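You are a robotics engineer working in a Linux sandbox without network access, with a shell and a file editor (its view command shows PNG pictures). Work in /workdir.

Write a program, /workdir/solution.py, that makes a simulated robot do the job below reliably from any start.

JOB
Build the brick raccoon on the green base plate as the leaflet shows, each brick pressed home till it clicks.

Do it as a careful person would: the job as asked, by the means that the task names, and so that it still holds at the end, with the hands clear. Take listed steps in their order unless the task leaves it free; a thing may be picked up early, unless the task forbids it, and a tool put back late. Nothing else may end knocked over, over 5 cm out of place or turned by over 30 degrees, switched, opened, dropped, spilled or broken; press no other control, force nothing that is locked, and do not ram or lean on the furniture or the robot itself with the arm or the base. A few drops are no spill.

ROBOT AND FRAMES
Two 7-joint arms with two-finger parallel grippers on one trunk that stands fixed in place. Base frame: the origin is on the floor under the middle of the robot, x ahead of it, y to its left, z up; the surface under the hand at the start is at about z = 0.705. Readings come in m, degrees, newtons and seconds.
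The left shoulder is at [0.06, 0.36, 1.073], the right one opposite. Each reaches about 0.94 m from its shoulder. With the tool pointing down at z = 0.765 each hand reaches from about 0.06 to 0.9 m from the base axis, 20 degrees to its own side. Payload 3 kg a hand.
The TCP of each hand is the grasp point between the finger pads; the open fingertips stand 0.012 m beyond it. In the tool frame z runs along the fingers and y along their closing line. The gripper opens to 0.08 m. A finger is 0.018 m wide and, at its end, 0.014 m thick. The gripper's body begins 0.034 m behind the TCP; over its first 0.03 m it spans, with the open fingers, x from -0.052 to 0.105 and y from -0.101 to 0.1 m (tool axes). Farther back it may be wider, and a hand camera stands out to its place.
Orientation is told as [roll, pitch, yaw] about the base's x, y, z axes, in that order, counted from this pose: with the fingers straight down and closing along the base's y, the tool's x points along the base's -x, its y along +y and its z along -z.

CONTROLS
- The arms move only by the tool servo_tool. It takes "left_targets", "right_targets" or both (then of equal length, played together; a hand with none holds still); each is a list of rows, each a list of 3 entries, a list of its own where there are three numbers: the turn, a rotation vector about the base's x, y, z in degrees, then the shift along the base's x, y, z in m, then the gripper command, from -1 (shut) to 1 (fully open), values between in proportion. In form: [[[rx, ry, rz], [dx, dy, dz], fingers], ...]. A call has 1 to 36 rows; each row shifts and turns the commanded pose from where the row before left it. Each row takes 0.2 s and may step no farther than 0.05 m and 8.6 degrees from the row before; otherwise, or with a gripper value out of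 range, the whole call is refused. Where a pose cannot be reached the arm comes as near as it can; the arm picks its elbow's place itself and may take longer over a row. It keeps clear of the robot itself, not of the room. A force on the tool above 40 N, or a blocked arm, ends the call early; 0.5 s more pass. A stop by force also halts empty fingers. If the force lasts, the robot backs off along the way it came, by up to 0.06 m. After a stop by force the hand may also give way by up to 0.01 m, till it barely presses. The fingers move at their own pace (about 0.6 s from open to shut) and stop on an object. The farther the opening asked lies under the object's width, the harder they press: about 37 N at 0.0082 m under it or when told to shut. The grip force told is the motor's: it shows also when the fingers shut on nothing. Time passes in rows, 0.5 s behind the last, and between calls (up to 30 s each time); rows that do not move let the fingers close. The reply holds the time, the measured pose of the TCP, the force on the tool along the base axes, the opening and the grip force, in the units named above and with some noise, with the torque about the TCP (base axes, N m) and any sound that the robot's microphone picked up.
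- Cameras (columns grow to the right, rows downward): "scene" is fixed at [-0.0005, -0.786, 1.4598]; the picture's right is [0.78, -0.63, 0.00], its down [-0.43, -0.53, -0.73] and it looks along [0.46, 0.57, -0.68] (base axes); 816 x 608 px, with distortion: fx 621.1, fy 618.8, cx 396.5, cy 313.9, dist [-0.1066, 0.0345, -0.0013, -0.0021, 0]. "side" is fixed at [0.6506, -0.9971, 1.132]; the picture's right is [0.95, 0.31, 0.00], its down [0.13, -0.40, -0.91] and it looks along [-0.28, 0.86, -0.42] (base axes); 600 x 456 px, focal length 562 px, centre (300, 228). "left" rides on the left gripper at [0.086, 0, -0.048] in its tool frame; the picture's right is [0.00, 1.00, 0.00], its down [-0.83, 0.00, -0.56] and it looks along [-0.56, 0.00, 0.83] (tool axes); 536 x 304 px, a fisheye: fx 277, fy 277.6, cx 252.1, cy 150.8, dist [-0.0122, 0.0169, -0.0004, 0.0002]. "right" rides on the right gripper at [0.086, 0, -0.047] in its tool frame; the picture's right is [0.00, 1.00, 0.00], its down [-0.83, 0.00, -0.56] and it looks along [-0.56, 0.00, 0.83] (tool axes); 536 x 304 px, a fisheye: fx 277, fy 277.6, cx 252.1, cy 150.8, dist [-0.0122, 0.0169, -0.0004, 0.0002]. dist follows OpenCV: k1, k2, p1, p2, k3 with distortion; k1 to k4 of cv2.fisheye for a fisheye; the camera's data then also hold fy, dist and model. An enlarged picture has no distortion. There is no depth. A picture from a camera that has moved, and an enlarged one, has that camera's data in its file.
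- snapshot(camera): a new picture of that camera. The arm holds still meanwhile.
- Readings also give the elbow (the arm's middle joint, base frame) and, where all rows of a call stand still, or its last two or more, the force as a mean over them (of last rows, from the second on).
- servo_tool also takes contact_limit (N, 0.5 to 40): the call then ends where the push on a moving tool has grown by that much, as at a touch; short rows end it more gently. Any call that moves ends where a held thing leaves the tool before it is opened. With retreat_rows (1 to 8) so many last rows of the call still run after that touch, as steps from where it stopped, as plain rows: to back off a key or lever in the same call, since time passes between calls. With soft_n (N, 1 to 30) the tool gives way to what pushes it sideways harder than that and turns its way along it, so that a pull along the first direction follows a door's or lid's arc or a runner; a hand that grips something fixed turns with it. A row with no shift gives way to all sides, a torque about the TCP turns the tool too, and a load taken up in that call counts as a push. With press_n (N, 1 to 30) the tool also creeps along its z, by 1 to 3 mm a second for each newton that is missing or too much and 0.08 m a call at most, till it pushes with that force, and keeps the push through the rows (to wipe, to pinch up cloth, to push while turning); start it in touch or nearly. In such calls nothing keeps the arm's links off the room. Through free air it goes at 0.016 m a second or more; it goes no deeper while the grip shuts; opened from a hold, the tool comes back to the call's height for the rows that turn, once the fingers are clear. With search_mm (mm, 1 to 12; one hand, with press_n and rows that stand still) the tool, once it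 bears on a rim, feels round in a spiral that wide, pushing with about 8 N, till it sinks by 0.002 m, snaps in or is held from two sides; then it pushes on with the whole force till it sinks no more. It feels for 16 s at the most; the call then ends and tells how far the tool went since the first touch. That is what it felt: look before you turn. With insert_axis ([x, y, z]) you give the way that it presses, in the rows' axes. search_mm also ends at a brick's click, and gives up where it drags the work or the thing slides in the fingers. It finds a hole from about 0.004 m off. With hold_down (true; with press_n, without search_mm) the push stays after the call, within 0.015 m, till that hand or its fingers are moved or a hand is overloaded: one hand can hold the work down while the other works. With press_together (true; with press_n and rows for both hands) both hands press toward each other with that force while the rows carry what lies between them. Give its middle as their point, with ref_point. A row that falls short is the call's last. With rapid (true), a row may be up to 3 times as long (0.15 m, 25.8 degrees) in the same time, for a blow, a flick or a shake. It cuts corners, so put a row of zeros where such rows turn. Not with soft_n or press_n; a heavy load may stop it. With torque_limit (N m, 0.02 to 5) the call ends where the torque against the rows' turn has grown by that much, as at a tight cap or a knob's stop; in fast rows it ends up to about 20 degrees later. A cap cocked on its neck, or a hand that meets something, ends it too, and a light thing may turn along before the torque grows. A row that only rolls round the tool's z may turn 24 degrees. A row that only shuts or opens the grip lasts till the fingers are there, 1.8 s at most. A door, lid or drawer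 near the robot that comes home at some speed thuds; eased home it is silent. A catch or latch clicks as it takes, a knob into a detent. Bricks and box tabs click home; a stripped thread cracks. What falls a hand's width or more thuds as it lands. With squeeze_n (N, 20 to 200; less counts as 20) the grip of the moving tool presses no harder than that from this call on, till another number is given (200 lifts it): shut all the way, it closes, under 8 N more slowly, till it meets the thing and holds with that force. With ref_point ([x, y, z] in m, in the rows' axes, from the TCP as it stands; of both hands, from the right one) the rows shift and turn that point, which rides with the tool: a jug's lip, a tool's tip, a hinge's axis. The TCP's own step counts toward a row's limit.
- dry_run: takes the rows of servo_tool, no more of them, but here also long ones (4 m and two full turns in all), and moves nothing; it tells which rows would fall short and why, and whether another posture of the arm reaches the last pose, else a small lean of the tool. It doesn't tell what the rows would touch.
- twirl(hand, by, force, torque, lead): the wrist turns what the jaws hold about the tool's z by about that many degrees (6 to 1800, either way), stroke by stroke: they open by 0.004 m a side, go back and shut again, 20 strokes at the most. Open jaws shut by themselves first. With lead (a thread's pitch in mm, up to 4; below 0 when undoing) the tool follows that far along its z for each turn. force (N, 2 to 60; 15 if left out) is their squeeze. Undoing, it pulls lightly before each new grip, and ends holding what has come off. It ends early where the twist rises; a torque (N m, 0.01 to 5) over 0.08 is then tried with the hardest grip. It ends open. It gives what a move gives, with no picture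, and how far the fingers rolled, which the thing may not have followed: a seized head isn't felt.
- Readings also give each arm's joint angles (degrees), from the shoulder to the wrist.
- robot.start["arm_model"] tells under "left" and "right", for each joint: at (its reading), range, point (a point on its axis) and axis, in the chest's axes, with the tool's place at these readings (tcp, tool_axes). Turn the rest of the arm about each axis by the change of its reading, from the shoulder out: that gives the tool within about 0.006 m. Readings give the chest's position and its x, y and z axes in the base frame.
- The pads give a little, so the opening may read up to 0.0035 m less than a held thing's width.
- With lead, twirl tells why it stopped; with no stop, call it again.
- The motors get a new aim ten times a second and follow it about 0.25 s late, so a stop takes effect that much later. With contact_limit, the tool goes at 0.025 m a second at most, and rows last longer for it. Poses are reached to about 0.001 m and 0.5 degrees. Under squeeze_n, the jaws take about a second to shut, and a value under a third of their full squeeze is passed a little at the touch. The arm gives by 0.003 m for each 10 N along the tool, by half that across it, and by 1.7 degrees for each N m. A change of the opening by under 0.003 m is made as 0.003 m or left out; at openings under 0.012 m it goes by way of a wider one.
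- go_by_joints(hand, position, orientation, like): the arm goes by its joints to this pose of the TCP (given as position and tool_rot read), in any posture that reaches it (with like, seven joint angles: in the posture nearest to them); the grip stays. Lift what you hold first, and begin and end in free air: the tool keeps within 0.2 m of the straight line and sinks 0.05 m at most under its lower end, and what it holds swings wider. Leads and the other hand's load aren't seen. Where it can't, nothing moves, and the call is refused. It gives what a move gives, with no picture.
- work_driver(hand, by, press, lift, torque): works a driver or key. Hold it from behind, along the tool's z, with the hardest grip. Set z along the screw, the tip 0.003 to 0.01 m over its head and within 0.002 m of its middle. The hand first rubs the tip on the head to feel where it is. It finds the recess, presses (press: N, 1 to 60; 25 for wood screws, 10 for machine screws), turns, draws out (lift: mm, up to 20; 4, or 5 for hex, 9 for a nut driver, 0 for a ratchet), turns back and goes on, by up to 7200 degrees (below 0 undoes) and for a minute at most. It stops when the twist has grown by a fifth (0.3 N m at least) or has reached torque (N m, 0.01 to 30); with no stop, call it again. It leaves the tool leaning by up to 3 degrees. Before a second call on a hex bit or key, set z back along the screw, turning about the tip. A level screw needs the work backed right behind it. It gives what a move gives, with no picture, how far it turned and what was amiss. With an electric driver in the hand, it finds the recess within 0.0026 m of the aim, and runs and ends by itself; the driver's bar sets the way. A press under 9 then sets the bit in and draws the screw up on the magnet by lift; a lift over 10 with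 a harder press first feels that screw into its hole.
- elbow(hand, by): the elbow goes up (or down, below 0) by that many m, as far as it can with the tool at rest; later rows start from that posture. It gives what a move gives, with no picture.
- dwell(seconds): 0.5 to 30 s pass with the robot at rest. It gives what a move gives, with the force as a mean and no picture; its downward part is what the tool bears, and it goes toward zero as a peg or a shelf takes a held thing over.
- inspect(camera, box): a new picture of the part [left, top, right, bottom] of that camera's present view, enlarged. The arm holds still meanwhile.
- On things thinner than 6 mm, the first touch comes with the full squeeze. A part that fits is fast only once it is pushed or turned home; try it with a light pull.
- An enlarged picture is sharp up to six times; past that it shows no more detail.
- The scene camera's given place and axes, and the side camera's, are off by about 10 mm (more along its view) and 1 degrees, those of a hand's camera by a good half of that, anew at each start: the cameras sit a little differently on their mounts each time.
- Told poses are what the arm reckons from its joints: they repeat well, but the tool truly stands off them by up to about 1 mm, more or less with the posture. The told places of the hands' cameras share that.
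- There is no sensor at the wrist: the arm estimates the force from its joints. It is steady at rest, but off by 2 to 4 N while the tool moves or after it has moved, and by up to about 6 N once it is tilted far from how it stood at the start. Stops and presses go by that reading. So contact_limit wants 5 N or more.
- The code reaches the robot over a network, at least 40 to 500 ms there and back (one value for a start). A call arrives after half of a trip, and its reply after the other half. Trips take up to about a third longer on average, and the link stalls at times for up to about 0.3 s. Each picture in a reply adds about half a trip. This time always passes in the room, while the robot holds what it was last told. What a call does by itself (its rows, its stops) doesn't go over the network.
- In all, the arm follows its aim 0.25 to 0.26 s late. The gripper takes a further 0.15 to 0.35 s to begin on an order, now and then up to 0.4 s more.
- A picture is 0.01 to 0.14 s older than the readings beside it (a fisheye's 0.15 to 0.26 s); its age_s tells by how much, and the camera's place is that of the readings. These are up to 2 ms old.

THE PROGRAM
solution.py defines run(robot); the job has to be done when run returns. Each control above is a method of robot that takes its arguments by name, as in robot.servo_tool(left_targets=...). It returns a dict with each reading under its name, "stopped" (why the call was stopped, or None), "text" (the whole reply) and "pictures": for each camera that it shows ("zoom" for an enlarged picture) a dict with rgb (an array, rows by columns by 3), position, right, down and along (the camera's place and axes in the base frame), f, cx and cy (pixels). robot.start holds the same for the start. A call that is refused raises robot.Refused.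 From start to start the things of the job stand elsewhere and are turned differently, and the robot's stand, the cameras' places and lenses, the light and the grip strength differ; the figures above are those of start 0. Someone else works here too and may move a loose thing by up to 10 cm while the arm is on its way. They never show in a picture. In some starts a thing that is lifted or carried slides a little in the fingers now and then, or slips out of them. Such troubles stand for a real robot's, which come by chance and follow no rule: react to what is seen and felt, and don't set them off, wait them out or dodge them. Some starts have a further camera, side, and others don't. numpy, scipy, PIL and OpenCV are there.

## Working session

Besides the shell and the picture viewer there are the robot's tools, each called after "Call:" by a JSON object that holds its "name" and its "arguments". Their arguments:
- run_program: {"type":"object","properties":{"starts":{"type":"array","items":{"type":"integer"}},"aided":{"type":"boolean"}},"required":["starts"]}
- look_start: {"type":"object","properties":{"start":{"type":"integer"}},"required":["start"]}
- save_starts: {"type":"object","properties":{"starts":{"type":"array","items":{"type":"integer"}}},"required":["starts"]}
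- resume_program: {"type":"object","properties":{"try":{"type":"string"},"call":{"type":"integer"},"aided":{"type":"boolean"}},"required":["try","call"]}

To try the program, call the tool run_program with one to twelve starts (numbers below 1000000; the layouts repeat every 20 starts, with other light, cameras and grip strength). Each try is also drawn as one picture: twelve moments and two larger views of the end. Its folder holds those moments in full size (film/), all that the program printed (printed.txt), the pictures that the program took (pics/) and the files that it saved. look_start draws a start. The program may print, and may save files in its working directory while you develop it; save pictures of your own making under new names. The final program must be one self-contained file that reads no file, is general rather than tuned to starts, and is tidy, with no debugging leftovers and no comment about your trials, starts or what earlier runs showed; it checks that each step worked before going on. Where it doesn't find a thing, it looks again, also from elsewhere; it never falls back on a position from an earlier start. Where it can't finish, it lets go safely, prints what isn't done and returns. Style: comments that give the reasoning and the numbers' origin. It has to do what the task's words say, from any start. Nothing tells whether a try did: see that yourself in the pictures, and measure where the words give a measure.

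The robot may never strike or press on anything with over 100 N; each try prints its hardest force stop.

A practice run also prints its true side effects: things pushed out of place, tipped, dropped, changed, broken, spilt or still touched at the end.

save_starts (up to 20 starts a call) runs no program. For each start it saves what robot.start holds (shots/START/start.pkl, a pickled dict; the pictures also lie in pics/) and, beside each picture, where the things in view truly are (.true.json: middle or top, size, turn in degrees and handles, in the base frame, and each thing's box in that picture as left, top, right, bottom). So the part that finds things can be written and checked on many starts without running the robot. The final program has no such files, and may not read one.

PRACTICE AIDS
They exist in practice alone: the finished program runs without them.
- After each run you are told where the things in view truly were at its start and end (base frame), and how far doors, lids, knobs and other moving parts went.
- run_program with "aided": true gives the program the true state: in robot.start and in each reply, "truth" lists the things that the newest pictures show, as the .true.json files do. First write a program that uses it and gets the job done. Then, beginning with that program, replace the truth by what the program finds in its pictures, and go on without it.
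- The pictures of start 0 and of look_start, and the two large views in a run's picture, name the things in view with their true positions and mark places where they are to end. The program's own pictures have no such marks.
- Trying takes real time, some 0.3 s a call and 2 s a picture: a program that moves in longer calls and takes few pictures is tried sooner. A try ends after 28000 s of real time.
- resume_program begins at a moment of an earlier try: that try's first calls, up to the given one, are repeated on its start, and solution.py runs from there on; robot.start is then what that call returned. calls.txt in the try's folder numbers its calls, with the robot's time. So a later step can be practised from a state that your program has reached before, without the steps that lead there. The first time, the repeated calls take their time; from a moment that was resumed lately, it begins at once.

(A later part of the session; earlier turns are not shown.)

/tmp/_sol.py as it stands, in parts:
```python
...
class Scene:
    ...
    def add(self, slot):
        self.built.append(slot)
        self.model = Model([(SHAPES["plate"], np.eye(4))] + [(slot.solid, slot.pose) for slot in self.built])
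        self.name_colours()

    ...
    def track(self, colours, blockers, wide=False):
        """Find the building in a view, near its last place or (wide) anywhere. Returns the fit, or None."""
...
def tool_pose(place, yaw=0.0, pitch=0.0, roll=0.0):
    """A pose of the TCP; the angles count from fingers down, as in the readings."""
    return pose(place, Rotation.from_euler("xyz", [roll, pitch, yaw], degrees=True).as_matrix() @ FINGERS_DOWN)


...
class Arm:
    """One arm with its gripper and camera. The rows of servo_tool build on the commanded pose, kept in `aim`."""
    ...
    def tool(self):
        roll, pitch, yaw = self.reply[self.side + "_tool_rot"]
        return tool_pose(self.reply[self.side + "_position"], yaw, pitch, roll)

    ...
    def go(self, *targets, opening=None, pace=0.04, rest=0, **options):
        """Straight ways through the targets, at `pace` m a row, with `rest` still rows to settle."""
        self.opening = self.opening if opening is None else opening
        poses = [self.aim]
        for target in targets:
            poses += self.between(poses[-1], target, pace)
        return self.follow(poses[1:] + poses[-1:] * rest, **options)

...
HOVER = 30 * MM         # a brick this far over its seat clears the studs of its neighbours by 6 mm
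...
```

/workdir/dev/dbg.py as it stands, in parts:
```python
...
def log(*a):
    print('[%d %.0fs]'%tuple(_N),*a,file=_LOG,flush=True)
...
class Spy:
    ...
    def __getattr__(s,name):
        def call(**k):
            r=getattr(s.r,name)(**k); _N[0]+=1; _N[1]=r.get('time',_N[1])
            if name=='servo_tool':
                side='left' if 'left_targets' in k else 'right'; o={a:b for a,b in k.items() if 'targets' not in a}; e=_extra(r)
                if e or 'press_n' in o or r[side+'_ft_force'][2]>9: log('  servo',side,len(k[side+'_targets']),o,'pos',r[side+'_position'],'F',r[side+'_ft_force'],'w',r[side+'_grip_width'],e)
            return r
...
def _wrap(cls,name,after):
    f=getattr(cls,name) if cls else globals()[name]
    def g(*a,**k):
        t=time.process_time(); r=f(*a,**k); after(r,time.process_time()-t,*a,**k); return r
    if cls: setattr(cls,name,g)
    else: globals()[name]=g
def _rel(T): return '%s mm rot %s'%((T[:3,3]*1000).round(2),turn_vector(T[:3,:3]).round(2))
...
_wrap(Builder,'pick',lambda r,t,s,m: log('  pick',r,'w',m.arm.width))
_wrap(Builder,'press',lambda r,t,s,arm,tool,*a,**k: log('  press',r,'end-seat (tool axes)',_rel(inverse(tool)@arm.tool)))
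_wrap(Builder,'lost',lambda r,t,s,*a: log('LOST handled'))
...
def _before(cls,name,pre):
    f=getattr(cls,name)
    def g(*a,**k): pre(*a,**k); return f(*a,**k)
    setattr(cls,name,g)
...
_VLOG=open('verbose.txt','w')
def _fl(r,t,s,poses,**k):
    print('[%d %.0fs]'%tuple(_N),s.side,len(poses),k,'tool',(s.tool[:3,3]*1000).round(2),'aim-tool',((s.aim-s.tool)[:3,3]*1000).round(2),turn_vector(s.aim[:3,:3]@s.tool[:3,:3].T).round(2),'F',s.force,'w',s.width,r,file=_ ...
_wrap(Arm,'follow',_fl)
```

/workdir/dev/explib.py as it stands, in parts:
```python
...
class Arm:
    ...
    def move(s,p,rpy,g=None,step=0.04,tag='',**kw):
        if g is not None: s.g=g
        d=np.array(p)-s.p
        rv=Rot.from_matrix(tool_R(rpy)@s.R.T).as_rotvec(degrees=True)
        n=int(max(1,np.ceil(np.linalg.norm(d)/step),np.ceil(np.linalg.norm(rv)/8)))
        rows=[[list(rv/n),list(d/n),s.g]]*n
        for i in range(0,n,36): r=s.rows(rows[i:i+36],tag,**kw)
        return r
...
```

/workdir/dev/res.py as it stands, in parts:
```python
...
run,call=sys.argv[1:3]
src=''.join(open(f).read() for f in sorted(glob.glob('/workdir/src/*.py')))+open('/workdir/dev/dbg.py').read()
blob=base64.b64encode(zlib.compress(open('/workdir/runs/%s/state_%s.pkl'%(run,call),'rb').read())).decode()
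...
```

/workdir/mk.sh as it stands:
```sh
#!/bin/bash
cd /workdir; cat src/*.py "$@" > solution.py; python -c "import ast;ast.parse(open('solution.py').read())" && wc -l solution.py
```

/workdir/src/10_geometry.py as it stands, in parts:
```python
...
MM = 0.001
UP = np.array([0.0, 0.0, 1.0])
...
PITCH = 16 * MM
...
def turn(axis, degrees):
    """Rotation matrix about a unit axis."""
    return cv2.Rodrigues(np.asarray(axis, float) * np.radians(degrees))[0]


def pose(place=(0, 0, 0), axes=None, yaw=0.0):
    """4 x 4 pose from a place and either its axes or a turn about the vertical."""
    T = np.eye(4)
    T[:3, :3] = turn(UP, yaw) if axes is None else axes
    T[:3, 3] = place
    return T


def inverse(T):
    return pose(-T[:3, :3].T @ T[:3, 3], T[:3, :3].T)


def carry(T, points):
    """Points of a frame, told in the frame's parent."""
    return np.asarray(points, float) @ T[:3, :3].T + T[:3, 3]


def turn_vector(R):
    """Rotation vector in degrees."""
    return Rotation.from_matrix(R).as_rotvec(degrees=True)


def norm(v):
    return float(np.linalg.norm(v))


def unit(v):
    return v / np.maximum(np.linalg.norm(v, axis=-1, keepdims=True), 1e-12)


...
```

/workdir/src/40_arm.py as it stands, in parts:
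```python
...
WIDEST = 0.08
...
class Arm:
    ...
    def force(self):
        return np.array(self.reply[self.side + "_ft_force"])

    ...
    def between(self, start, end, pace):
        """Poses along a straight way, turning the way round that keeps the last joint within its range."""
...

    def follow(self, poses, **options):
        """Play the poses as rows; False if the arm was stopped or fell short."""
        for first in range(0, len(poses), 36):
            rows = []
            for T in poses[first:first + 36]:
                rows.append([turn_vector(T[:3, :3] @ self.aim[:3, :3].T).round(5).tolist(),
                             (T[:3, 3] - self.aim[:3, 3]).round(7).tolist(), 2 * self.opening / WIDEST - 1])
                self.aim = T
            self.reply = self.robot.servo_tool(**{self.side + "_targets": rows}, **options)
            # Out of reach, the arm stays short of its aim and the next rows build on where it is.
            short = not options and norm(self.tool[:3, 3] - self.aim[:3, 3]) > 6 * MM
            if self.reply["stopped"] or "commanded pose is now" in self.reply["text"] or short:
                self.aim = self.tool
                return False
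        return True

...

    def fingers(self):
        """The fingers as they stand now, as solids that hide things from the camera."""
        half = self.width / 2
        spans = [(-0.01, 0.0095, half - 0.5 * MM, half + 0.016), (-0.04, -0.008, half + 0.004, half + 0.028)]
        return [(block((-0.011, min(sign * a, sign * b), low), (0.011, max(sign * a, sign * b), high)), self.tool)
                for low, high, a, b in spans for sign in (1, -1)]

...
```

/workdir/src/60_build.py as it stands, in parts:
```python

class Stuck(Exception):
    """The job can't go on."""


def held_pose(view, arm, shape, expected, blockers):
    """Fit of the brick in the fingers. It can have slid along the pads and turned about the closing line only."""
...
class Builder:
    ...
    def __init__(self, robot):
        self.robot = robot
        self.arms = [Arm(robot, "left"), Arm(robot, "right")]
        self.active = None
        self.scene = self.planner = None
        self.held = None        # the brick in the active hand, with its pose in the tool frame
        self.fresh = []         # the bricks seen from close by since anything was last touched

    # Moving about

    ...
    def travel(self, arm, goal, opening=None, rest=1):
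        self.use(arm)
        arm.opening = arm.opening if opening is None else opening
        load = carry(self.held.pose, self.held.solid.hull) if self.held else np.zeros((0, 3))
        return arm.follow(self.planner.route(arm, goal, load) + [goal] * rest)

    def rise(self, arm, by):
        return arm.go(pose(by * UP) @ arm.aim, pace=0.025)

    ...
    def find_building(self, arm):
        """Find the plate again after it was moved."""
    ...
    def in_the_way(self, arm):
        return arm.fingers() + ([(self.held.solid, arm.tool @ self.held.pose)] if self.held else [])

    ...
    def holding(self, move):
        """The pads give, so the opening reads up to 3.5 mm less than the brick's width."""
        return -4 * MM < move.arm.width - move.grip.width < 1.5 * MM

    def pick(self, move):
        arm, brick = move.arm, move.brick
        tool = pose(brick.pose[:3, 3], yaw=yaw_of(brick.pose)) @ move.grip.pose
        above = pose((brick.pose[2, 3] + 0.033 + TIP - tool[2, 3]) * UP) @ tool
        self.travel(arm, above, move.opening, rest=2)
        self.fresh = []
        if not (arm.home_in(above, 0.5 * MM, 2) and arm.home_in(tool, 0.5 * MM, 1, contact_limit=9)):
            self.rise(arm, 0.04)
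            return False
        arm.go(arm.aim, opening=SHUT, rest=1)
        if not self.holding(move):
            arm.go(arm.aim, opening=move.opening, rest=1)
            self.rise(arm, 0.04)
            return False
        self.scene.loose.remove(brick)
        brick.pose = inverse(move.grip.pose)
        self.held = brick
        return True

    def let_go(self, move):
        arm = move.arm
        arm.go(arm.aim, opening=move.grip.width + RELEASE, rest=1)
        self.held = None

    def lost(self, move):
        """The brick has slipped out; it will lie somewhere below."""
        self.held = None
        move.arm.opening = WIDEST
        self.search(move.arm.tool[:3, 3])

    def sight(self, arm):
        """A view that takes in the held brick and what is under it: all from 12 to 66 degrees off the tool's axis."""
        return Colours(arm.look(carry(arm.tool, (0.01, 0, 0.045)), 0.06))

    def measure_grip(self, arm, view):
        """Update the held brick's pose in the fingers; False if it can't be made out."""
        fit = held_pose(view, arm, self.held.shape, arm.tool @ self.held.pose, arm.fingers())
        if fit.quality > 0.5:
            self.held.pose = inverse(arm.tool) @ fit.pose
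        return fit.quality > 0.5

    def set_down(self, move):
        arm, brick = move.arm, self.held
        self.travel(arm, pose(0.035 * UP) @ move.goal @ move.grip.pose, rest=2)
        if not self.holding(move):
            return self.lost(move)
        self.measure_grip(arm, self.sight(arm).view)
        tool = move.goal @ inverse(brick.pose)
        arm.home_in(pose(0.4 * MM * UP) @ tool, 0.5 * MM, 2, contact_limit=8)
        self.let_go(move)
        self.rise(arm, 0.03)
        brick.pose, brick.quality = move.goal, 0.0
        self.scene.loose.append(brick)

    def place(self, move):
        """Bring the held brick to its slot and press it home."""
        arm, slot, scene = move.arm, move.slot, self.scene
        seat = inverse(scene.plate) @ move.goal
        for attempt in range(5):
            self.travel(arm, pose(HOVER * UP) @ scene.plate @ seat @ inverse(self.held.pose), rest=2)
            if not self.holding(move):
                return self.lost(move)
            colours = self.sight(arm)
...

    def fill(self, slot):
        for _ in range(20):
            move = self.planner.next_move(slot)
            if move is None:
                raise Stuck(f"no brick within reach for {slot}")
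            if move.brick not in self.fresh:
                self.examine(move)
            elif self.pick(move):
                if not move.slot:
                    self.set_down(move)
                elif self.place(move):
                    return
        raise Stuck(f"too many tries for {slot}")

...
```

```bash
cd /workdir && cat > dev/e7.py <<'E'
np.set_printoptions(precision=2,suppress=True,linewidth=200)
def run(robot):
    rng=np.random.default_rng(2); out=open('log.txt','w')
    arms=[Arm(robot,'left'),Arm(robot,'right')]
    arms[0].go(tool_pose((0.42,0.5,1.05)))
    arm=arms[1]; res={}
    for trial in range(24):
        if trial==12:
            arm.go(tool_pose((0.42,-0.5,1.05))); arm=arms[0]
        goal=tool_pose((rng.uniform(.45,.68),rng.uniform(-.08,.08),rng.uniform(.79,.88)),rng.uniform(-70,70))
        far=pose(rng.uniform(-.06,.06,3)*[1,1,0]+[0,0,.05])@goal
        err=lambda: (arm.tool[:3,3]-goal[:3,3])*1000
        for mode in 'EF':
            arm.go(far,pose(0.03*UP)@goal,rest=2); h=[err()]; n=[0]
            def step(z,learn=True):
                if learn:
                    n[0]+=1; g=1/max(1,n[0]-0.5)
                    arm.aim=pose(arm.aim[:3,3]+g*(arm.tool-arm.aim)[:3,3],turn(turn_vector(arm.tool[:3,:3]@arm.aim[:3,:3].T),g)@arm.aim[:3,:3])
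                arm.go(pose(z*MM*UP)@goal,rest=1); h.append(err())
            if mode=='E':
                for z in (10,7,5.5,3.5): step(z)
            else:
                step(10); step(5.5); k=0
                while np.hypot(*h[-1][:2])>0.3 and k<4: step(5.5); k+=1
                h=h[:2]+h[-1:]; step(3.5,False); h.append(np.array([k,0,0]))
            print(trial,mode,' '.join('(%.1f %.1f %.1f)'%tuple(e) for e in h),turn_vector(arm.tool[:3,:3]@goal[:3,:3].T),file=out,flush=True)
            res.setdefault(mode,[]).append([np.hypot(*e[:2]) for e in h])
    for m,v in res.items(): print(m,'mean',np.mean(v,0),'max',np.max(v,0),file=out,flush=True)
E
./mk.sh dev/e7.py
```

```text
1561 solution.py
```

Call:
{"name": "run_program", "arguments": {"starts": [2], "aided": true}}

```text
start 2: the program ran to its end; ended at 329 s after 252 calls; force stops 0; side effects: none; picture: runs/018_start2/film.png
truly, at the start (base frame, m): green base plate middle [0.581, -0.023, 0.71], turned -100.0 degrees; black two-by-three brick middle [0.582, -0.302, 0.722], turned -177.0 degrees; black two-by-three brick middle [0.475, -0.088, 0.717], turned 176.0 degrees; grey two-by-two brick middle [0.529, 0.271, 0.722], turned 87.0 degrees; grey two-by-six brick middle [0.461, -0.214, 0.722], turned 89.0 degrees; black two-by-two brick middle [0.433, 0.484, 0.717], turned 154.0 degrees; grey two-by-two brick middle [0.413, 0.069, 0.717], turned 54.0 degrees; white two-by-two brick middle [0.455, -0.314, 0.722], turned 27.0 degrees; grey two-by-two brick middle [0.605, -0.192, 0.722], turned 39.0 degrees; grey two-by-two brick middle [0.388, -0.037, 0.717], turned 89.0 degrees; grey two-by-two sloped brick middle [0.579, 0.409, 0.722], turned -22.0 degrees;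 white two-by-two brick middle [0.527, 0.21, 0.722], turned 89.0 degrees; grey two-by-two sloped brick middle [0.476, -0.478, 0.717], turned -108.0 degrees; black two-by-two sloped brick middle [0.523, -0.309, 0.722], turned 94.0 degrees; white two-by-six brick middle [0.592, 0.241, 0.722], turned -89.0 degrees; black two-by-two brick middle [0.576, -0.42, 0.722], turned 0.0 degrees
truly, at the end (base frame, m): green base plate middle [0.581, -0.023, 0.71], turned -100.0 degrees; black two-by-three brick middle [0.582, -0.302, 0.722], turned -177.0 degrees; black two-by-three brick middle [0.475, -0.088, 0.717], turned 176.0 degrees; grey two-by-two brick middle [0.529, 0.271, 0.722], turned 87.0 degrees; grey two-by-six brick middle [0.461, -0.214, 0.722], turned 89.0 degrees; black two-by-two brick middle [0.433, 0.484, 0.717], turned 154.0 degrees; grey two-by-two brick middle [0.413, 0.069, 0.717], turned 54.0 degrees; white two-by-two brick middle [0.455, -0.314, 0.722], turned 27.0 degrees; grey two-by-two brick middle [0.605, -0.192, 0.722], turned 39.0 degrees; grey two-by-two brick middle [0.388, -0.037, 0.717], turned 89.0 degrees; grey two-by-two sloped brick middle [0.579, 0.409, 0.722], turned -22.0 degrees; white two-by-two brick middle [0.527, 0.21, 0.722], turned 89.0 degrees; grey two-by-two sloped brick middle [0.476, -0.478, 0.717], turned -108.0 degrees; black two-by-two sloped brick middle [0.523, -0.309, 0.722], turned 94.0 degrees; white two-by-six brick middle [0.592, 0.241, 0.722], turned -89.0 degrees; black two-by-two brick middle [0.576, -0.42, 0.722], turned 0.0 degrees
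```

```bash
cd /workdir && tail -22 $(ls -d runs/* | tail -1)/log.txt
```

```text
14 E (-0.2 -0.2 30.7) (0.3 0.0 9.1) (0.1 0.4 7.1) (-0.1 0.3 5.9) (-0.0 0.1 4.1) [ 0.05  0.09 -0.02]
14 F (-0.0 -0.1 29.8) (-0.0 -0.5 10.0) (-0.0 -0.3 5.2) (0.4 0.1 3.9) (2.0 0.0 0.0) [-0.27 -0.31 -0.02]
15 E (-0.3 0.8 30.3) (0.4 -0.0 10.2) (0.3 -0.0 7.0) (-0.0 -0.7 5.1) (0.5 0.1 3.1) [-0.3  -0.05 -0.02]
15 F (0.2 0.2 29.5) (0.2 -0.2 9.9) (-0.4 -0.1 5.9) (-0.4 -0.1 3.1) (4.0 0.0 0.0) [-0.05  0.3  -0.02]
16 E (-0.5 0.3 30.1) (0.2 -0.2 10.4) (-0.0 -0.4 7.1) (0.3 -0.3 5.0) (0.4 -0.2 4.0) [ 0.31 -0.25  0.02]
16 F (-0.0 0.0 30.2) (0.1 0.5 9.3) (-0.4 -0.4 5.3) (-0.1 -0.3 3.9) (4.0 0.0 0.0) [0.   0.   0.02]
17 E (0.1 0.0 30.1) (0.1 -0.4 9.6) (-0.4 0.3 7.1) (-0.1 0.2 5.8) (-0.3 0.1 3.8) [-0.26 -0.18 -0.01]
17 F (-0.3 0.0 30.1) (0.2 -0.5 10.2) (0.3 -0.2 5.9) (0.3 -0.2 3.1) (4.0 0.0 0.0) [ 0.32  0.31 -0.01]
18 E (-0.0 0.6 29.9) (-0.5 -0.4 9.6) (0.4 0.2 7.1) (0.1 0.1 5.9) (0.2 0.3 3.9) [-0.07  0.12 -0.24]
18 F (0.1 -0.6 30.2) (0.7 0.8 9.5) (-0.2 -0.1 5.2) (-0.2 -0.3 3.4) (0.0 0.0 0.0) [-0.07  0.12 -0.34]
19 E (-0.1 -0.0 29.9) (-0.1 -0.2 10.2) (-0.1 -0.3 7.4) (-0.0 -0.2 5.7) (-0.2 -0.1 3.6) [ 0.24 -0.21 -0.31]
19 F (-0.1 0.2 29.9) (-0.3 -0.2 10.3) (-0.1 0.3 5.2) (0.1 0.4 3.9) (0.0 0.0 0.0) [-0.19  0.12  0.19]
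20 E (-0.2 0.3 30.0) (0.0 -0.4 10.0) (0.1 -0.3 7.3) (0.1 -0.1 5.7) (0.1 0.1 3.6) [0.   0.   0.07]
20 F (0.0 0.4 29.6) (0.0 -0.1 10.5) (-0.1 0.1 5.6) (0.0 0.2 3.3) (0.0 0.0 0.0) [ 0.    0.   -0.43]
21 E (0.3 -0.1 30.0) (-0.0 -0.4 9.9) (0.2 -0.1 7.0) (0.4 -0.2 5.8) (-0.2 0.1 3.4) [ 0.04 -0.36  0.05]
21 F (-0.5 0.2 29.7) (0.1 -0.2 10.6) (0.2 -0.2 5.5) (0.3 -0.2 3.3) (0.0 0.0 0.0) [-0.04  0.36  0.05]
22 E (-0.3 -0.0 29.3) (0.2 -0.2 10.6) (0.5 0.3 7.0) (0.4 0.2 5.5) (0.4 0.4 3.6) [-0.29 -0.06  0.11]
22 F (-0.3 0.5 30.0) (0.4 -0.8 10.0) (0.7 -0.0 5.2) (0.8 -0.1 2.7) (4.0 0.0 0.0) [ 0.02 -0.1   0.11]
23 E (0.0 0.1 29.9) (0.8 -0.3 9.1) (0.0 0.3 7.2) (-0.3 0.4 6.2) (0.3 0.4 3.4) [-0.05  0.3   0.06]
23 F (-0.4 -0.2 30.4) (0.5 0.6 9.8) (0.0 0.2 5.6) (0.1 0.2 3.8) (0.0 0.0 0.0) [-0.01 -0.51  0.06]
E mean [0.47 0.49 0.38 0.41 0.35] max [1.5  1.33 0.73 0.82 0.88]
F mean [0.36 0.45 0.29 0.31 1.42] max [0.94 1.06 0.72 0.82 4.  ]
```

```bash
cd /workdir && python - <<'E'
s=open('src/10_geometry.py').read()
s=s.replace('''def norm(v):''','''def blend(A, B, share):
    """The pose that lies this share of the way from A to B."""
    return pose(A[:3, 3] + share * (B - A)[:3, 3], turn(turn_vector(B[:3, :3] @ A[:3, :3].T), share) @ A[:3, :3])


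def norm(v):''')
open('src/10_geometry.py','w').write(s)

s=open('src/40_arm.py').read()
old=s[s.index("    def follow(self"):s.index("    def fingers(self")]
new='''    def follow(self, poses, pushing=False, **options):
        """Play the poses as rows; False if the arm was stopped or fell short."""
        for first in range(0, len(poses), 36):
            rows = []
            for T in poses[first:first + 36]:
                rows.append([turn_vector(T[:3, :3] @ self.aim[:3, :3].T).round(5).tolist(),
                             (T[:3, 3] - self.aim[:3, 3]).round(7).tolist(), 2 * self.opening / WIDEST - 1])
                self.aim = T
            self.reply = self.robot.servo_tool(**{self.side + "_targets": rows}, **options)
            miss = 0.0 if pushing else norm((self.tool - self.aim)[:3, 3])
            if self.reply["stopped"] or "commanded pose is now" in self.reply["text"] or miss > 6 * MM:
                self.aim = self.tool        # the next rows build on where the arm has got to
                return False
            # The joints move in ticks that scatter the TCP by about 0.3 mm round its command. Making up for
            # each miss in full would double that, so small misses go into a running mean.
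            if not pushing:
                self.aim = blend(self.aim, self.tool, 1.0 if miss > 1.5 * MM else 0.35)
        return True

    def go(self, *targets, opening=None, pace=0.04, rest=1, **options):
        """Straight ways through the targets, at `pace` m a row, with `rest` still rows to settle."""
        self.opening = self.opening if opening is None else opening
        poses = [self.aim]
        for target in targets:
            poses += self.between(poses[-1], target, pace)
        return self.follow(poses[1:] + poses[-1:] * rest, **options)

    def home_in(self, target, tolerance, tries):
        """Go to a pose close by, anew while the TCP stands farther beside it than the tolerance."""
        for _ in range(tries):
            if norm((self.tool - target)[:2, 3]) < tolerance and norm((self.tool - target)[:3, 3]) < 1.0 * MM:
                break
            self.go(target)

'''
s=s.replace(old,new)
open('src/40_arm.py','w').write(s)

s=open('src/60_build.py').read()
s=s.replace('''        self.travel(arm, above, move.opening, rest=2)
        self.fresh = []
        if not (arm.home_in(above, 0.5 * MM, 2) and arm.home_in(tool, 0.5 * MM, 1, contact_limit=9)):
''','''        self.fresh = []
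        if not (self.travel(arm, above, move.opening) and arm.go(tool, contact_limit=9)):
''')
s=s.replace("arm.home_in(pose(0.4 * MM * UP) @ tool, 0.5 * MM, 2, contact_limit=8)","arm.go(pose(0.3 * MM * UP) @ tool, contact_limit=8)")
old=s[s.index("    def measure_grip(self"):s.index("    def set_down(self")]
new='''    def measure_grip(self, arm, view):
        """Update the held brick's pose in the fingers; False if it can't be made out."""
        brick = self.held
        fit = held_pose(view, arm, brick.shape, arm.tool @ brick.pose, arm.fingers())
        if fit.quality < 0.5:
            return False
        # One picture tells the pose to about 0.4 mm. Unless the brick has slid, the mean of all counts.
        seen = inverse(arm.tool) @ fit.pose
        apart = np.linalg.norm(carry(seen, brick.solid.corners) - carry(brick.pose, brick.solid.corners), axis=1).max()
        self.sightings = self.sightings + 1 if apart < 1.8 * MM else 1
        brick.pose = blend(brick.pose, seen, 1 / min(self.sightings, 3))
        return True

'''
s=s.replace(old,new)
s=s.replace("""        self.held = brick
        return True""","""        self.held, self.sightings = brick, 0
        return True""")
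s=s.replace("""        self.fresh = []         # the bricks""","""        self.sightings = 0      # how many pictures have shown it so
        self.fresh = []         # the bricks""")
old=s[s.index("    def place(self"):s.index("    def fill(self")]
new='''    def take_aim(self, arm, seat):
        """From a new picture: the pose of the TCP with the held brick in its seat, or None."""
        colours = self.sight(arm)
        fit = self.measure_grip(arm, colours.view) and self.scene.track(colours, self.in_the_way(arm))
        return fit.pose @ seat @ inverse(self.held.pose) if fit else None

    def place(self, move):
        """Bring the held brick to its slot and press it home."""
        arm, slot, scene = move.arm, move.slot, self.scene
        seat = inverse(scene.plate) @ move.goal
        # On the way down the brick keeps 1.2 mm off a neighbour, so as not to land on its edge.
        aside = sum(1.2 * MM * np.sign(slot.pose[0, 3] - other.pose[0, 3]) for other in scene.built
                    if other.step == slot.step and abs(other.pose[0, 3] - slot.pose[0, 3]) < 2.5 * PITCH)
        low, pokes = False, 0
        for _ in range(20):
            if not low:
                self.travel(arm, pose(HOVER * UP) @ scene.plate @ seat @ inverse(self.held.pose))
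            if not self.holding(move):
                return self.lost(move)
            tool = self.take_aim(arm, seat)
            if tool is None or norm((tool - arm.tool)[:2, 3]) > 5 * MM:
                if low:
                    self.rise(arm, HOVER)
                elif tool is None:
                    self.find_building(arm)
                low = False
                continue
            beside = pose(aside * scene.plate[:3, 0]) @ tool
            if not low:
                low = arm.go(pose((HOVER - 3 * MM) * UP) @ beside, pose(7 * MM * UP) @ beside, contact_limit=8)
                continue
            nudge = tool[:3, :3] @ np.append(NUDGES[pokes % len(NUDGES)], 0) * MM
            if self.press(arm, pose(nudge) @ tool, (3.6 + 0.1 * pokes) * MM):
                break
            pokes += 1
            arm.go(pose(7 * MM * UP) @ beside)
        else:
            raise Stuck(f"could not seat {slot}")
        self.let_go(move)
        self.rise(arm, 0.03)
        scene.add(slot)
        scene.track(self.sight(arm), arm.fingers())
        return True

    def press(self, arm, tool, taken):
        """Push the brick into its seat, a few newtons more each call. True once it has clicked."""
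        arm.home_in(pose(5.5 * MM * UP) @ tool, 0.35 * MM, 3)
        # Under load the arm gives away from its shoulder too, the more the lower it works.
        inward = unit((arm.shoulder - tool[:3, 3]) * [1, 1, 0]) * 0.7 * (arm.shoulder[2] - tool[2, 3])
        depth, clicked = 0.0, False
        while not clicked:
            load = max(0.0, depth + (arm.tool - tool)[2, 3] - 4 * MM)
            if not arm.go(pose(load * inward - depth * UP) @ tool, pushing=True, pace=3 * MM) and not self.heard(arm):
                return False
            clicked = self.heard(arm)
            if not clicked and ((arm.tool - tool)[2, 3] > taken or arm.force[2] > 35 or depth > 20 * MM):
                break
            depth += (2.2 if arm.force[2] < 27 else 1.0) * MM
        arm.go(arm.tool, pushing=True)
        return clicked or self.heard(arm)

    @staticmethod
    def heard(arm):
        return "heard: click" in arm.reply["text"]

'''
s=s.replace(old,new)
s=s.replace('''class Stuck(Exception):''','''# Where a brick is tried, in mm along the tool's x and y, if it has landed on top of the studs. It finds its way
# from about 1.1 mm off, and the pictures are least sure along x, toward the camera.
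NUDGES = [(0, 0), (0, 0), (0.8, 0), (-0.8, 0), (0, 0.8), (0, -0.8), (1.5, 0), (-1.5, 0)]


class Stuck(Exception):''')
open('src/60_build.py','w').write(s)

s=open('dev/dbg.py').read()
s=s.replace("if e or 'press_n' in o or r[side+'_ft_force'][2]>9:","if e and not e.startswith('stops so far') or '|' in e:")
s=s.replace("""_wrap(Builder,'press',lambda r,t,s,arm,tool,*a,**k: log('  press',r,'end-seat (tool axes)',_rel(inverse(tool)@arm.tool)))""",
"""_TR=[]
def _pr(r,t,s,arm,tool,*a,**k):
    log('  PRESS',r,s.held.shape,' '.join('(%.1f %.1f %.1f|%.0f %.0f %.0f)'%(*((inverse(tool)@T)[:3,3]*[1000,1000,-1000]),*F) for T,F in _TR))
_wrap(Builder,'press',_pr)""")
s=s.replace("def _fl(r,t,s,poses,**k):\n","_before(Builder,'press',lambda *a,**k: _TR.clear())\ndef _fl(r,t,s,poses,**k):\n    _TR.append((s.tool,s.force))\n")
open('dev/dbg.py','w').write(s)
E
grep -n "home_in\|rest=2" src/*.py | head -20; ./mk.sh dev/dbg.py
```

```text
src/40_arm.py:113:    def home_in(self, target, tolerance, tries):
src/60_build.py:64:        self.travel(arm, goal, None if self.held else WIDEST, rest=2)
src/60_build.py:72:            arm.go(arm.drawn_in(tool_pose((x - 0.12, y + 0.1, 1.03), 0, 5)), rest=2)
src/60_build.py:85:                self.travel(arm, arm.drawn_in(pose(plate - 0.23 * camera[:3, 2] - camera[:3, 3]) @ tool), rest=2)
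src/60_build.py:113:            self.travel(arm, arm.drawn_in(tool_pose((plate[0] + 0.02, plate[1] + arm.sign * 0.25, 1.05))), rest=2)
src/60_build.py:156:        self.travel(arm, over, move.opening, rest=2)
src/60_build.py:231:        self.travel(arm, pose(0.035 * UP) @ move.goal @ move.grip.pose, rest=2)
src/60_build.py:288:        arm.home_in(pose(5.5 * MM * UP) @ tool, 0.35 * MM, 3)
1624 solution.py
```

Call:
{"name": "run_program", "arguments": {"starts": [2,5], "aided": true}}

```text
start 2: the program ran to its end; ended at 866 s after 324 calls; force stops 0; side effects: none; picture: runs/019_start2/film.png
truly, at the start (base frame, m): green base plate middle [0.581, -0.023, 0.71], turned -100.0 degrees; black two-by-three brick middle [0.582, -0.302, 0.722], turned -177.0 degrees; black two-by-three brick middle [0.475, -0.088, 0.717], turned 176.0 degrees; grey two-by-two brick middle [0.529, 0.271, 0.722], turned 87.0 degrees; grey two-by-six brick middle [0.461, -0.214, 0.722], turned 89.0 degrees; black two-by-two brick middle [0.433, 0.484, 0.717], turned 154.0 degrees; grey two-by-two brick middle [0.413, 0.069, 0.717], turned 54.0 degrees; white two-by-two brick middle [0.455, -0.314, 0.722], turned 27.0 degrees; grey two-by-two brick middle [0.605, -0.192, 0.722], turned 39.0 degrees; grey two-by-two brick middle [0.388, -0.037, 0.717], turned 89.0 degrees; grey two-by-two sloped brick middle [0.579, 0.409, 0.722], turned -22.0 degrees; white two-by-two brick middle [0.527, 0.21, 0.722], turned 89.0 degrees; grey two-by-two sloped brick middle [0.476, -0.478, 0.717], turned -108.0 degrees; black two-by-two sloped brick middle [0.523, -0.309, 0.722], turned 94.0 degrees; white two-by-six brick middle [0.592, 0.241, 0.722], turned -89.0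 degrees; black two-by-two brick middle [0.576, -0.42, 0.722], turned 0.0 degrees
truly, at the end (base frame, m): green base plate middle [0.589, -0.022, 0.71], turned -100.0 degrees; black two-by-three brick middle [0.579, -0.036, 0.723], turned 170.0 degrees; black two-by-three brick middle [0.59, 0.027, 0.723], turned -10.0 degrees; grey two-by-two brick middle [0.529, 0.271, 0.722], turned 87.0 degrees; grey two-by-six brick middle [0.592, -0.006, 0.742], turned 80.0 degrees; black two-by-two brick middle [0.433, 0.484, 0.717], turned 154.0 degrees; grey two-by-two brick middle [0.578, -0.085, 0.762], turned 80.0 degrees; white two-by-two brick middle [0.592, -0.006, 0.781], turned -10.0 degrees; grey two-by-two brick middle [0.597, 0.026, 0.761], turned 80.0 degrees; grey two-by-two brick middle [0.587, -0.037, 0.762], turned 170.0 degrees; grey two-by-two sloped brick middle [0.579, 0.409, 0.722], turned -22.0 degrees; white two-by-two brick middle [0.592, -0.006, 0.762], turned -10.0 degrees; grey two-by-two sloped brick middle [0.476, -0.478, 0.717], turned -108.0 degrees; black two-by-two sloped brick middle [0.523, -0.309, 0.722], turned 94.0 degrees; white two-by-six brick middle [0.592, 0.241, 0.722], turned -89.0 degrees; black two-by-two brick middle [0.576, -0.42, 0.722], turned 0.0 degrees
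Not done: too many tries for step 5: grey slope at stud -3

start 5: the program ran to its end; ended at 604 s after 302 calls; force stops 0; side effects: none; picture: runs/019_start5/film.png
truly, at the start (base frame, m): green base plate middle [0.543, -0.053, 0.71], turned -156.0 degrees; black two-by-three brick middle [0.54, -0.303, 0.722], turned -91.0 degrees; black two-by-three brick middle [0.414, -0.369, 0.722], turned 91.0 degrees; grey two-by-two brick middle [0.479, 0.221, 0.722], turned 87.0 degrees; grey two-by-six brick middle [0.375, -0.011, 0.717], turned 120.0 degrees; black two-by-two brick middle [0.454, 0.471, 0.717], turned -123.0 degrees; grey two-by-two brick middle [0.393, 0.443, 0.717], turned -52.0 degrees; white two-by-two brick middle [0.433, -0.553, 0.717], turned 10.0 degrees; grey two-by-two brick middle [0.472, -0.231, 0.722], turned -87.0 degrees; grey two-by-two brick middle [0.397, -0.141, 0.717], turned 149.0 degrees; grey two-by-two sloped brick middle [0.47, 0.343, 0.722], turned 135.0 degrees; white two-by-two brick middle [0.558, 0.273, 0.722], turned -103.0 degrees; grey two-by-two sloped brick middle [0.536, -0.461, 0.722], turned 48.0 degrees; black two-by-two sloped brick middle [0.473, -0.359, 0.722], turned 94.0 degrees; white two-by-six brick middle [0.542, 0.191, 0.722], turned -89.0 degrees; black two-by-two brick middle [0.502, -0.167, 0.717], turned 50.0 degrees
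truly, at the end (base frame, m): green base plate middle [0.55, -0.048, 0.71], turned -156.0 degrees; black two-by-three brick middle [0.591, -0.021, 0.723], turned -66.0 degrees; black two-by-three brick middle [0.532, -0.047, 0.723], turned 114.0 degrees; grey two-by-two brick middle [0.492, -0.074, 0.762], turned 24.0 degrees; grey two-by-six brick middle [0.565, -0.041, 0.742], turned 24.0 degrees; black two-by-two brick middle [0.454, 0.471, 0.717], turned -123.0 degrees; grey two-by-two brick middle [0.393, 0.443, 0.717], turned -52.0 degrees; white two-by-two brick middle [0.565, -0.041, 0.762], turned 24.0 degrees; grey two-by-two brick middle [0.594, -0.028, 0.762], turned -156.0 degrees; grey two-by-two brick middle [0.492, -0.074, 0.723], turned 24.0 degrees; grey two-by-two sloped brick middle [0.594, -0.028, 0.781], turned 24.0 degrees; white two-by-two brick middle [0.565, -0.041, 0.781], turned 24.0 degrees; grey two-by-two sloped brick middle [0.536, -0.054, 0.781], turned -156.0 degrees; black two-by-two sloped brick middle [0.473, -0.359, 0.722], turned 94.0 degrees; white two-by-six brick middle [0.542, 0.191, 0.722], turned -89.0 degrees; black two-by-two brick middle [0.502, -0.167, 0.717], turned 50.0 degrees
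Not done: no brick within reach for step 6: white 2x6 at stud -1
```

```bash
cd /workdir && for s in 2 5; do grep "PRESS\|servo" runs/019_start$s/log.txt | cut -c1-260; echo; done; grep -A14 "FILL step 5: grey slope at stud -3" runs/019_start2/log.txt | cut -c1-220;  tail -8 runs/019_start5/log.txt | cut -c1-220
```

```text
[51 126s]   servo right 2 {} pos [0.5822, 0.027, 0.7309] F [-3.6, -1.2, 16.3] w 0.0308 heard: click
[52 127s]   PRESS True 2x3 (-0.3 0.1 5.8|-1 1 1) (-0.4 0.6 2.9|-1 1 6) (-0.4 0.6 2.8|-2 -1 10) (-0.5 0.7 2.6|-4 -2 14) (-0.6 0.9 2.4|-3 -1 17) (-0.9 1.0 -0.2|-4 -1 16) (-0.8 1.1 -0.2|0 1 0)
[71 155s]   servo right 2 {} pos [0.5719, -0.0358, 0.7302] F [-4.2, -1.9, 15.0] w 0.0308 heard: click
[72 156s]   PRESS True 2x3 (0.3 -0.3 5.9|1 -0 0) (0.3 -0.3 5.9|0 0 0) (0.3 -0.3 6.0|0 0 0) (-0.2 0.2 2.9|-2 -2 7) (-0.4 0.4 2.8|-3 -2 12) (-0.4 0.4 2.6|-4 -2 15) (-0.7 0.5 -0.1|-4 -2 15) (-0.8 0.3 0.0|-0 -0 0)
[90 184s]   servo right 2 {} pos [0.572, -0.0841, 0.7306] F [-0.4, 0.4, 18.4] w 0.0308 heard: click
[91 185s]   PRESS True 2x2 (-0.3 0.1 5.9|1 -0 2) (-0.5 0.2 2.8|0 -0 8) (-0.5 -0.1 1.6|-1 -1 10) (-0.3 0.2 -0.0|-1 -0 10) (-0.5 -0.3 -0.1|-4 -1 17) (-0.9 -0.7 -0.4|-0 0 18) (-0.9 -0.7 -0.5|1 0 0)
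[112 214s]   servo right 2 {} pos [0.5869, -0.0047, 0.75] F [-0.3, -1.7, 22.0] w 0.0308 heard: click
[113 215s]   PRESS True 2x6 (0.4 -0.1 5.7|2 -1 1) (-0.9 -0.4 5.8|2 -0 0) (-0.1 0.6 5.8|2 -0 0) (-0.8 0.0 3.4|0 -2 7) (-0.9 -0.1 3.3|-1 -2 12) (-0.9 -0.2 3.2|-0 -1 15) (-0.9 -0.2 3.0|-2 -2 19) (-0.9 -0.3 2.9|-2 -2 22) (-1.1 -0.4 0.1|-0 -2 22) (-1.0 -0.3 0.1|1 0
[132 244s]   servo right 2 {} pos [0.5725, -0.0827, 0.7493] F [-5.6, -2.7, 26.7] w 0.0308 heard: click
[133 245s]   PRESS True 2x2 (0.3 0.1 5.6|1 -0 0) (-0.1 0.1 3.3|-0 -0 7) (-0.1 0.1 2.8|-2 -1 11) (-0.3 -0.1 0.7|-2 -1 12) (-0.2 -0.1 0.6|-3 -2 16) (-0.3 -0.3 0.6|-5 -3 21) (-0.2 -0.3 0.4|-6 -3 27) (-0.2 -0.2 0.4|0 0 1)
[156 285s]   servo left 2 {} pos [0.5873, -0.0055, 0.769] F [1.3, 3.1, 23.8] w 0.0308 heard: click
[157 286s]   PRESS True 2x2 (0.4 0.0 6.2|1 -2 -1) (0.3 0.0 5.1|2 -1 -1) (0.3 0.0 5.0|2 -1 -1) (0.2 0.5 2.9|2 -0 5) (-0.2 1.0 2.8|-0 1 9) (-0.2 0.8 0.7|3 -0 8) (-0.2 0.8 0.2|2 1 11) (-0.3 0.9 0.2|1 2 16) (-0.2 0.9 0.1|-1 3 21) (-0.3 1.0 0.0|1 3 24) (-0.2 0.9 0.
[181 322s]   servo right 2 {} pos [0.5943, 0.026, 0.7692] F [-2.3, -1.3, 27.0] w 0.0308 heard: click
[182 323s]   PRESS True 2x2 (0.2 -0.3 5.6|0 1 1) (0.2 -0.3 5.6|0 1 1) (-0.5 0.8 5.7|1 1 1) (0.0 -0.3 2.4|-0 -1 6) (-0.5 -0.8 2.0|-1 -0 10) (-0.3 -0.8 0.1|-1 0 10) (-0.4 -0.8 -0.4|2 1 12) (-0.4 -0.7 -0.4|-0 -0 16) (-0.4 -0.7 -0.4|-1 -1 22) (-0.4 -0.8 -0.5|-1 -0
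[200 349s]   servo right 2 {} pos [0.5837, -0.0372, 0.7698] F [-0.2, -0.6, 13.0] w 0.0308 heard: click
[201 350s]   PRESS True 2x2 (0.2 0.2 5.9|2 0 1) (0.0 0.1 4.7|2 0 1) (-0.2 -0.2 3.0|0 -1 7) (-0.6 -0.6 2.7|-1 -1 11) (-0.6 -0.6 1.0|0 -0 11) (-0.4 -0.5 -0.1|-0 -1 13) (-0.4 -0.5 -0.1|2 0 2)
[222 379s]   servo right 2 {} pos [0.5793, -0.0852, 0.7693] F [-2.6, -0.3, 24.0] w 0.0308 heard: click
[223 380s]   PRESS True 2x2 (-0.4 -0.2 5.7|1 2 1) (-0.5 -0.3 5.7|1 2 1) (-0.5 -0.3 5.7|1 2 1) (0.2 -0.1 2.6|-1 1 8) (-0.1 -0.5 2.3|-2 0 12) (-0.3 -0.5 0.5|0 0 10) (-0.0 -0.3 -0.3|-1 -0 15) (-0.0 -0.3 -0.4|-3 -1 21) (-0.0 -0.4 -0.4|-3 -0 24) (0.4 0.0 -0.4|1 2 2
[239 404s]   servo right 2 {} pos [0.5921, -0.0058, 0.7886] F [0.2, -0.5, 8.7] w 0.0308 heard: click
[240 405s]   PRESS True 2x2 (0.2 0.0 5.9|1 1 -0) (0.0 0.6 3.3|-0 0 6) (0.0 0.6 3.0|-0 -1 10) (0.2 0.5 0.4|0 -0 9) (0.3 0.8 0.4|2 1 0)

[54 141s]   servo right 2 {} pos [0.5852, -0.025, 0.7306] F [-1.1, -1.2, 17.8] w 0.0308 heard: click
[55 142s]   PRESS True 2x3 (0.4 0.2 6.1|2 2 2) (0.3 0.1 5.0|2 2 3) (0.0 -0.9 3.4|-0 -0 8) (-0.2 -1.1 3.2|0 -1 11) (-0.2 -1.1 3.1|-2 -2 16) (-0.2 -1.2 0.5|-2 -1 14) (-0.3 -1.7 0.2|-1 -1 18) (-0.4 -1.8 0.2|0 1 1)
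[75 177s]   servo right 2 {} pos [0.528, -0.0496, 0.7307] F [-4.1, -2.4, 23.9] w 0.0308 heard: click
[76 178s]   PRESS True 2x3 (0.4 -0.4 5.7|0 2 2) (0.5 -0.4 5.8|0 2 2) (0.0 0.3 6.0|1 2 2) (-0.1 -0.3 3.2|-1 1 10) (-0.3 -0.5 2.9|-1 -1 13) (-0.3 -0.5 2.8|-2 -1 18) (-0.4 -0.5 0.1|-2 -1 17) (-0.4 -0.8 -0.1|-4 -2 24) (-0.6 -0.8 -0.2|1 1 2)
[93 210s]   PRESS False 2x2 (0.4 0.5 5.5|-1 0 3) (0.4 0.5 5.5|-1 0 3) (-0.4 -0.3 5.3|-1 -0 3) (-0.8 -0.0 4.3|-0 1 12) (-0.8 -0.0 4.3|-1 0 3)
[101 220s]   servo right 2 {} pos [0.4867, -0.0768, 0.7308] F [-1.9, 1.1, 14.0] w 0.0308 heard: click
[102 221s]   PRESS True 2x2 (0.1 -0.6 5.9|0 2 4) (0.1 -0.3 5.8|0 2 3) (-0.1 0.3 5.6|1 2 3) (-0.5 0.3 2.9|-2 2 10) (-0.7 0.3 2.4|-4 2 14) (-0.7 0.1 -0.1|-2 1 14) (-1.2 0.2 -0.1|-0 2 5)
[121 256s]   servo right 2 {} pos [0.5606, -0.0443, 0.7502] F [-3.7, -1.3, 26.8] w 0.0308 heard: click
[122 257s]   PRESS True 2x6 (-0.1 0.0 5.5|1 1 1) (-0.6 0.1 3.5|-0 0 8) (-0.6 0.1 3.3|-1 1 12) (-0.6 0.1 3.2|-1 -1 16) (-0.6 0.1 3.0|-2 -2 21) (-0.4 -0.0 2.6|-3 -1 24) (-0.9 -0.1 0.3|-4 -1 27) (-1.5 -0.4 0.1|0 2 3)
[140 291s]   servo right 2 {} pos [0.4882, -0.0758, 0.7496] F [2.5, -2.1, 13.8] w 0.0308 heard: click
[141 292s]   PRESS True 2x2 (0.4 -0.2 6.0|2 0 2) (-0.3 0.1 6.2|1 -1 3) (-0.3 0.1 6.2|1 -1 3) (-0.5 0.4 3.2|3 -1 9) (-0.5 0.3 1.4|-0 -1 12) (-0.7 0.4 0.3|2 -2 14) (-0.7 0.6 0.3|2 -0 3)
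[159 325s]   servo right 2 {} pos [0.5621, -0.0434, 0.7691] F [1.1, 0.0, 12.4] w 0.0308 heard: click
[160 326s]   PRESS True 2x2 (0.4 0.2 5.7|1 0 2) (0.4 0.2 5.8|1 0 2) (0.4 0.2 5.8|1 0 2) (-0.3 0.2 3.3|0 -1 8) (-0.8 0.3 2.9|-1 -2 12) (-0.9 0.2 0.2|1 0 12) (-1.0 0.2 0.2|1 0 3)
[176 354s]   servo right 2 {} pos [0.592, -0.0299, 0.7694] F [2.3, 1.0, 9.8] w 0.0308 heard: click
[177 356s]   PRESS True 2x2 (-0.0 0.0 6.0|2 1 1) (-0.4 0.2 3.1|1 1 6) (-0.4 0.2 2.8|-1 1 10) (-0.5 0.3 0.2|2 1 10) (-0.5 0.3 0.2|2 1 3)
[195 386s]   servo right 2 {} pos [0.5327, -0.0555, 0.7697] F [-0.4, -1.1, 14.1] w 0.0308 heard: click
[196 387s]   PRESS True 2x2 (-0.1 -0.4 5.9|-0 2 2) (-0.1 -0.4 5.9|-0 2 2) (-0.1 -0.1 5.9|-0 1 1) (-0.0 0.1 3.2|-1 0 9) (0.0 -0.0 1.6|-1 -1 11) (-0.1 0.2 -0.0|-0 -1 14) (-0.2 0.1 -0.0|1 2 4)
[217 436s]   servo left 2 {} pos [0.4904, -0.0748, 0.7687] F [-5.3, 3.5, 20.4] w 0.0308 heard: click
[218 437s]   PRESS True 2x2 (0.1 -0.2 5.6|0 1 -1) (0.4 0.4 2.9|-1 -0 6) (0.4 0.5 2.5|-2 1 10) (0.3 0.6 0.0|-2 2 11) (0.2 0.6 -0.1|-4 2 16) (0.2 0.7 -0.1|-5 4 20) (0.2 0.8 -0.2|-1 -1 2)
[236 474s]   servo left 2 {} pos [0.564, -0.0431, 0.7885] F [-1.2, -0.1, 10.5] w 0.0308 heard: click
[237 475s]   PRESS True 2x2 (-0.5 -0.3 6.1|0 0 1) (-0.4 -0.3 6.1|0 -0 1) (-0.4 -0.2 4.9|-0 -0 1) (-0.4 0.0 3.3|-2 0 9) (-0.4 0.0 3.2|-1 1 11) (-0.1 -0.1 0.5|-1 -0 10) (-0.1 -0.1 0.5|-0 -2 1)
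[254 507s]   PRESS False slope (0.3 0.1 5.8|-0 0 -1) (0.3 0.1 5.8|-0 0 -0) (0.3 0.1 5.8|-0 0 -0) (0.0 -0.2 3.6|-2 2 8) (0.0 -0.2 3.6|-1 1 3)
[261 516s]   servo left 2 {} pos [0.593, -0.0288, 0.7888] F [-0.1, -0.5, 10.8] w 0.0308 heard: click
[262 518s]   PRESS True slope (0.1 -0.2 5.1|-0 -1 -1) (-0.1 0.4 1.8|1 -0 4) (-0.1 0.5 1.7|-0 1 8) (0.1 0.5 -0.0|-1 1 9) (-0.1 0.8 -1.0|-0 -0 11) (-0.2 0.9 -1.0|0 -1 1)
[279 554s]   servo right 2 {} pos [0.535, -0.0541, 0.7912] F [-1.3, -1.0, 12.4] w 0.0308 heard: click
[280 555s]   PRESS True slope (-0.2 -0.2 6.1|-0 1 3) (-0.1 -0.2 2.5|-2 -2 8) (-0.1 -0.2 2.1|-2 -3 13) (0.3 -0.2 -0.7|-1 -1 12) (0.3 -0.3 -0.7|-1 -0 3)
[297 593s]   servo left 2 {} pos [0.4922, -0.0741, 0.7882] F [-1.5, 0.2, 9.4] w 0.0308 heard: click
[298 595s]   PRESS True slope (-0.0 0.2 5.5|-1 -0 0) (-0.1 0.3 2.8|0 1 5) (0.2 0.9 2.3|-3 0 9) (-0.2 0.8 -0.1|-2 0 9) (-0.2 0.9 -0.1|-0 0 2)

[243 408s] == FILL step 5: grey slope at stud -3
[243 408s] PLAN step 5: grey slope at stud -3 -> ('right', 'grey', 'slope', '(0.4766 -0.4783 0.7047 y-108.1)', 'grip', [0.0, 0.0, 19.5], 'open 41', 'cost 1.4', 'slot') cpu 0.0
[245 413s]   notice [] patches 1 missing 0 cpu 3.1
[247 421s]   notice [('grey', 'slope', 0.91, 0.79), ('black', 'slope', 0.89, 0.21), ('black', '2x2', 0.89, 0.23)] patches 5 missing 0 cpu 9.1
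[247 421s] PLAN step 5: grey slope at stud -3 -> ('right', 'grey', 'slope', '(0.4767 -0.4784 0.7047 y-108.2)', 'grip', [0.0, 0.0, 19.5], 'open 41', 'cost 1.4', 'slot') cpu 0.0
[249 436s]   notice [] patches 1 missing 0 cpu 2.5
[251 443s]   notice [('grey', 'slope', 0.91, 0.78), ('black', 'slope', 0.89, 0.21), ('black', '2x2', 0.89, 0.23)] patches 7 missing 0 cpu 9.2
[251 443s] PLAN step 5: grey slope at stud -3 -> ('right', 'grey', 'slope', '(0.4764 -0.4783 0.7047 y-108.2)', 'grip', [0.0, 0.0, 19.5], 'open 41', 'cost 1.4', 'slot') cpu 0.0
[253 458s]   notice [] patches 1 missing 0 cpu 2.6
[255 466s]   notice [('grey', 'slope', 0.91, 0.79), ('black', '2x2', 0.9, 0.23), ('black', 'slope', 0.89, 0.21)] patches 5 missing 0 cpu 8.9
[255 466s] PLAN step 5: grey slope at stud -3 -> ('right', 'grey', 'slope', '(0.4764 -0.4784 0.7047 y-108.1)', 'grip', [0.0, 0.0, 19.5], 'open 41', 'cost 1.4', 'slot') cpu 0.0
[257 480s]   notice [] patches 1 missing 0 cpu 3.8
[259 489s]   notice [('grey', 'slope', 0.93, 0.78), ('black', 'slope', 0.89, 0.21), ('black', '2x2', 0.89, 0.23)] patches 6 missing 0 cpu 9.6
[259 489s] PLAN step 5: grey slope at stud -3 -> ('right', 'grey', 'slope', '(0.4765 -0.4782 0.7047 y-108.1)', 'grip', [0.0, 0.0, 19.5], 'open 41', 'cost 1.4', 'slot') cpu 0.0
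[261 504s]   notice [] patches 1 missing 0 cpu 4.6
[291 584s]   track {} ('q 0.77', '(0.5497 -0.0477 0.7051 y-155.7)', 'tilt', [0.1, -0.06], 'last 0.71') cpu 0.4
[293 587s]   held q 0.67 [-0.42  0.26 -0.12] mm rot [0.01 0.31 0.02] cpu 0.1
[293 587s]   track {} ('q 0.76', '(0.5498 -0.0478 0.7053 y-155.8)', 'tilt', [0.05, -0.1], 'last 0.69') cpu 0.2
[297 593s]   servo left 2 {} pos [0.4922, -0.0741, 0.7882] F [-1.5, 0.2, 9.4] w 0.0308 heard: click
[298 595s]   PRESS True slope (-0.0 0.2 5.5|-1 -0 0) (-0.1 0.3 2.8|0 1 5) (0.2 0.9 2.3|-3 0 9) (-0.2 0.8 -0.1|-2 0 9) (-0.2 0.9 -0.1|-0 0 2)
[301 598s]   track {} ('q 0.72', '(0.5501 -0.0479 0.7052 y-155.7)', 'tilt', [0.13, -0.07], 'last 0.64') cpu 0.3
[301 598s] == FILL step 6: white 2x6 at stud -1
[301 598s] PLAN step 6: white 2x6 at stud -1 -> None cpu 0.0
```

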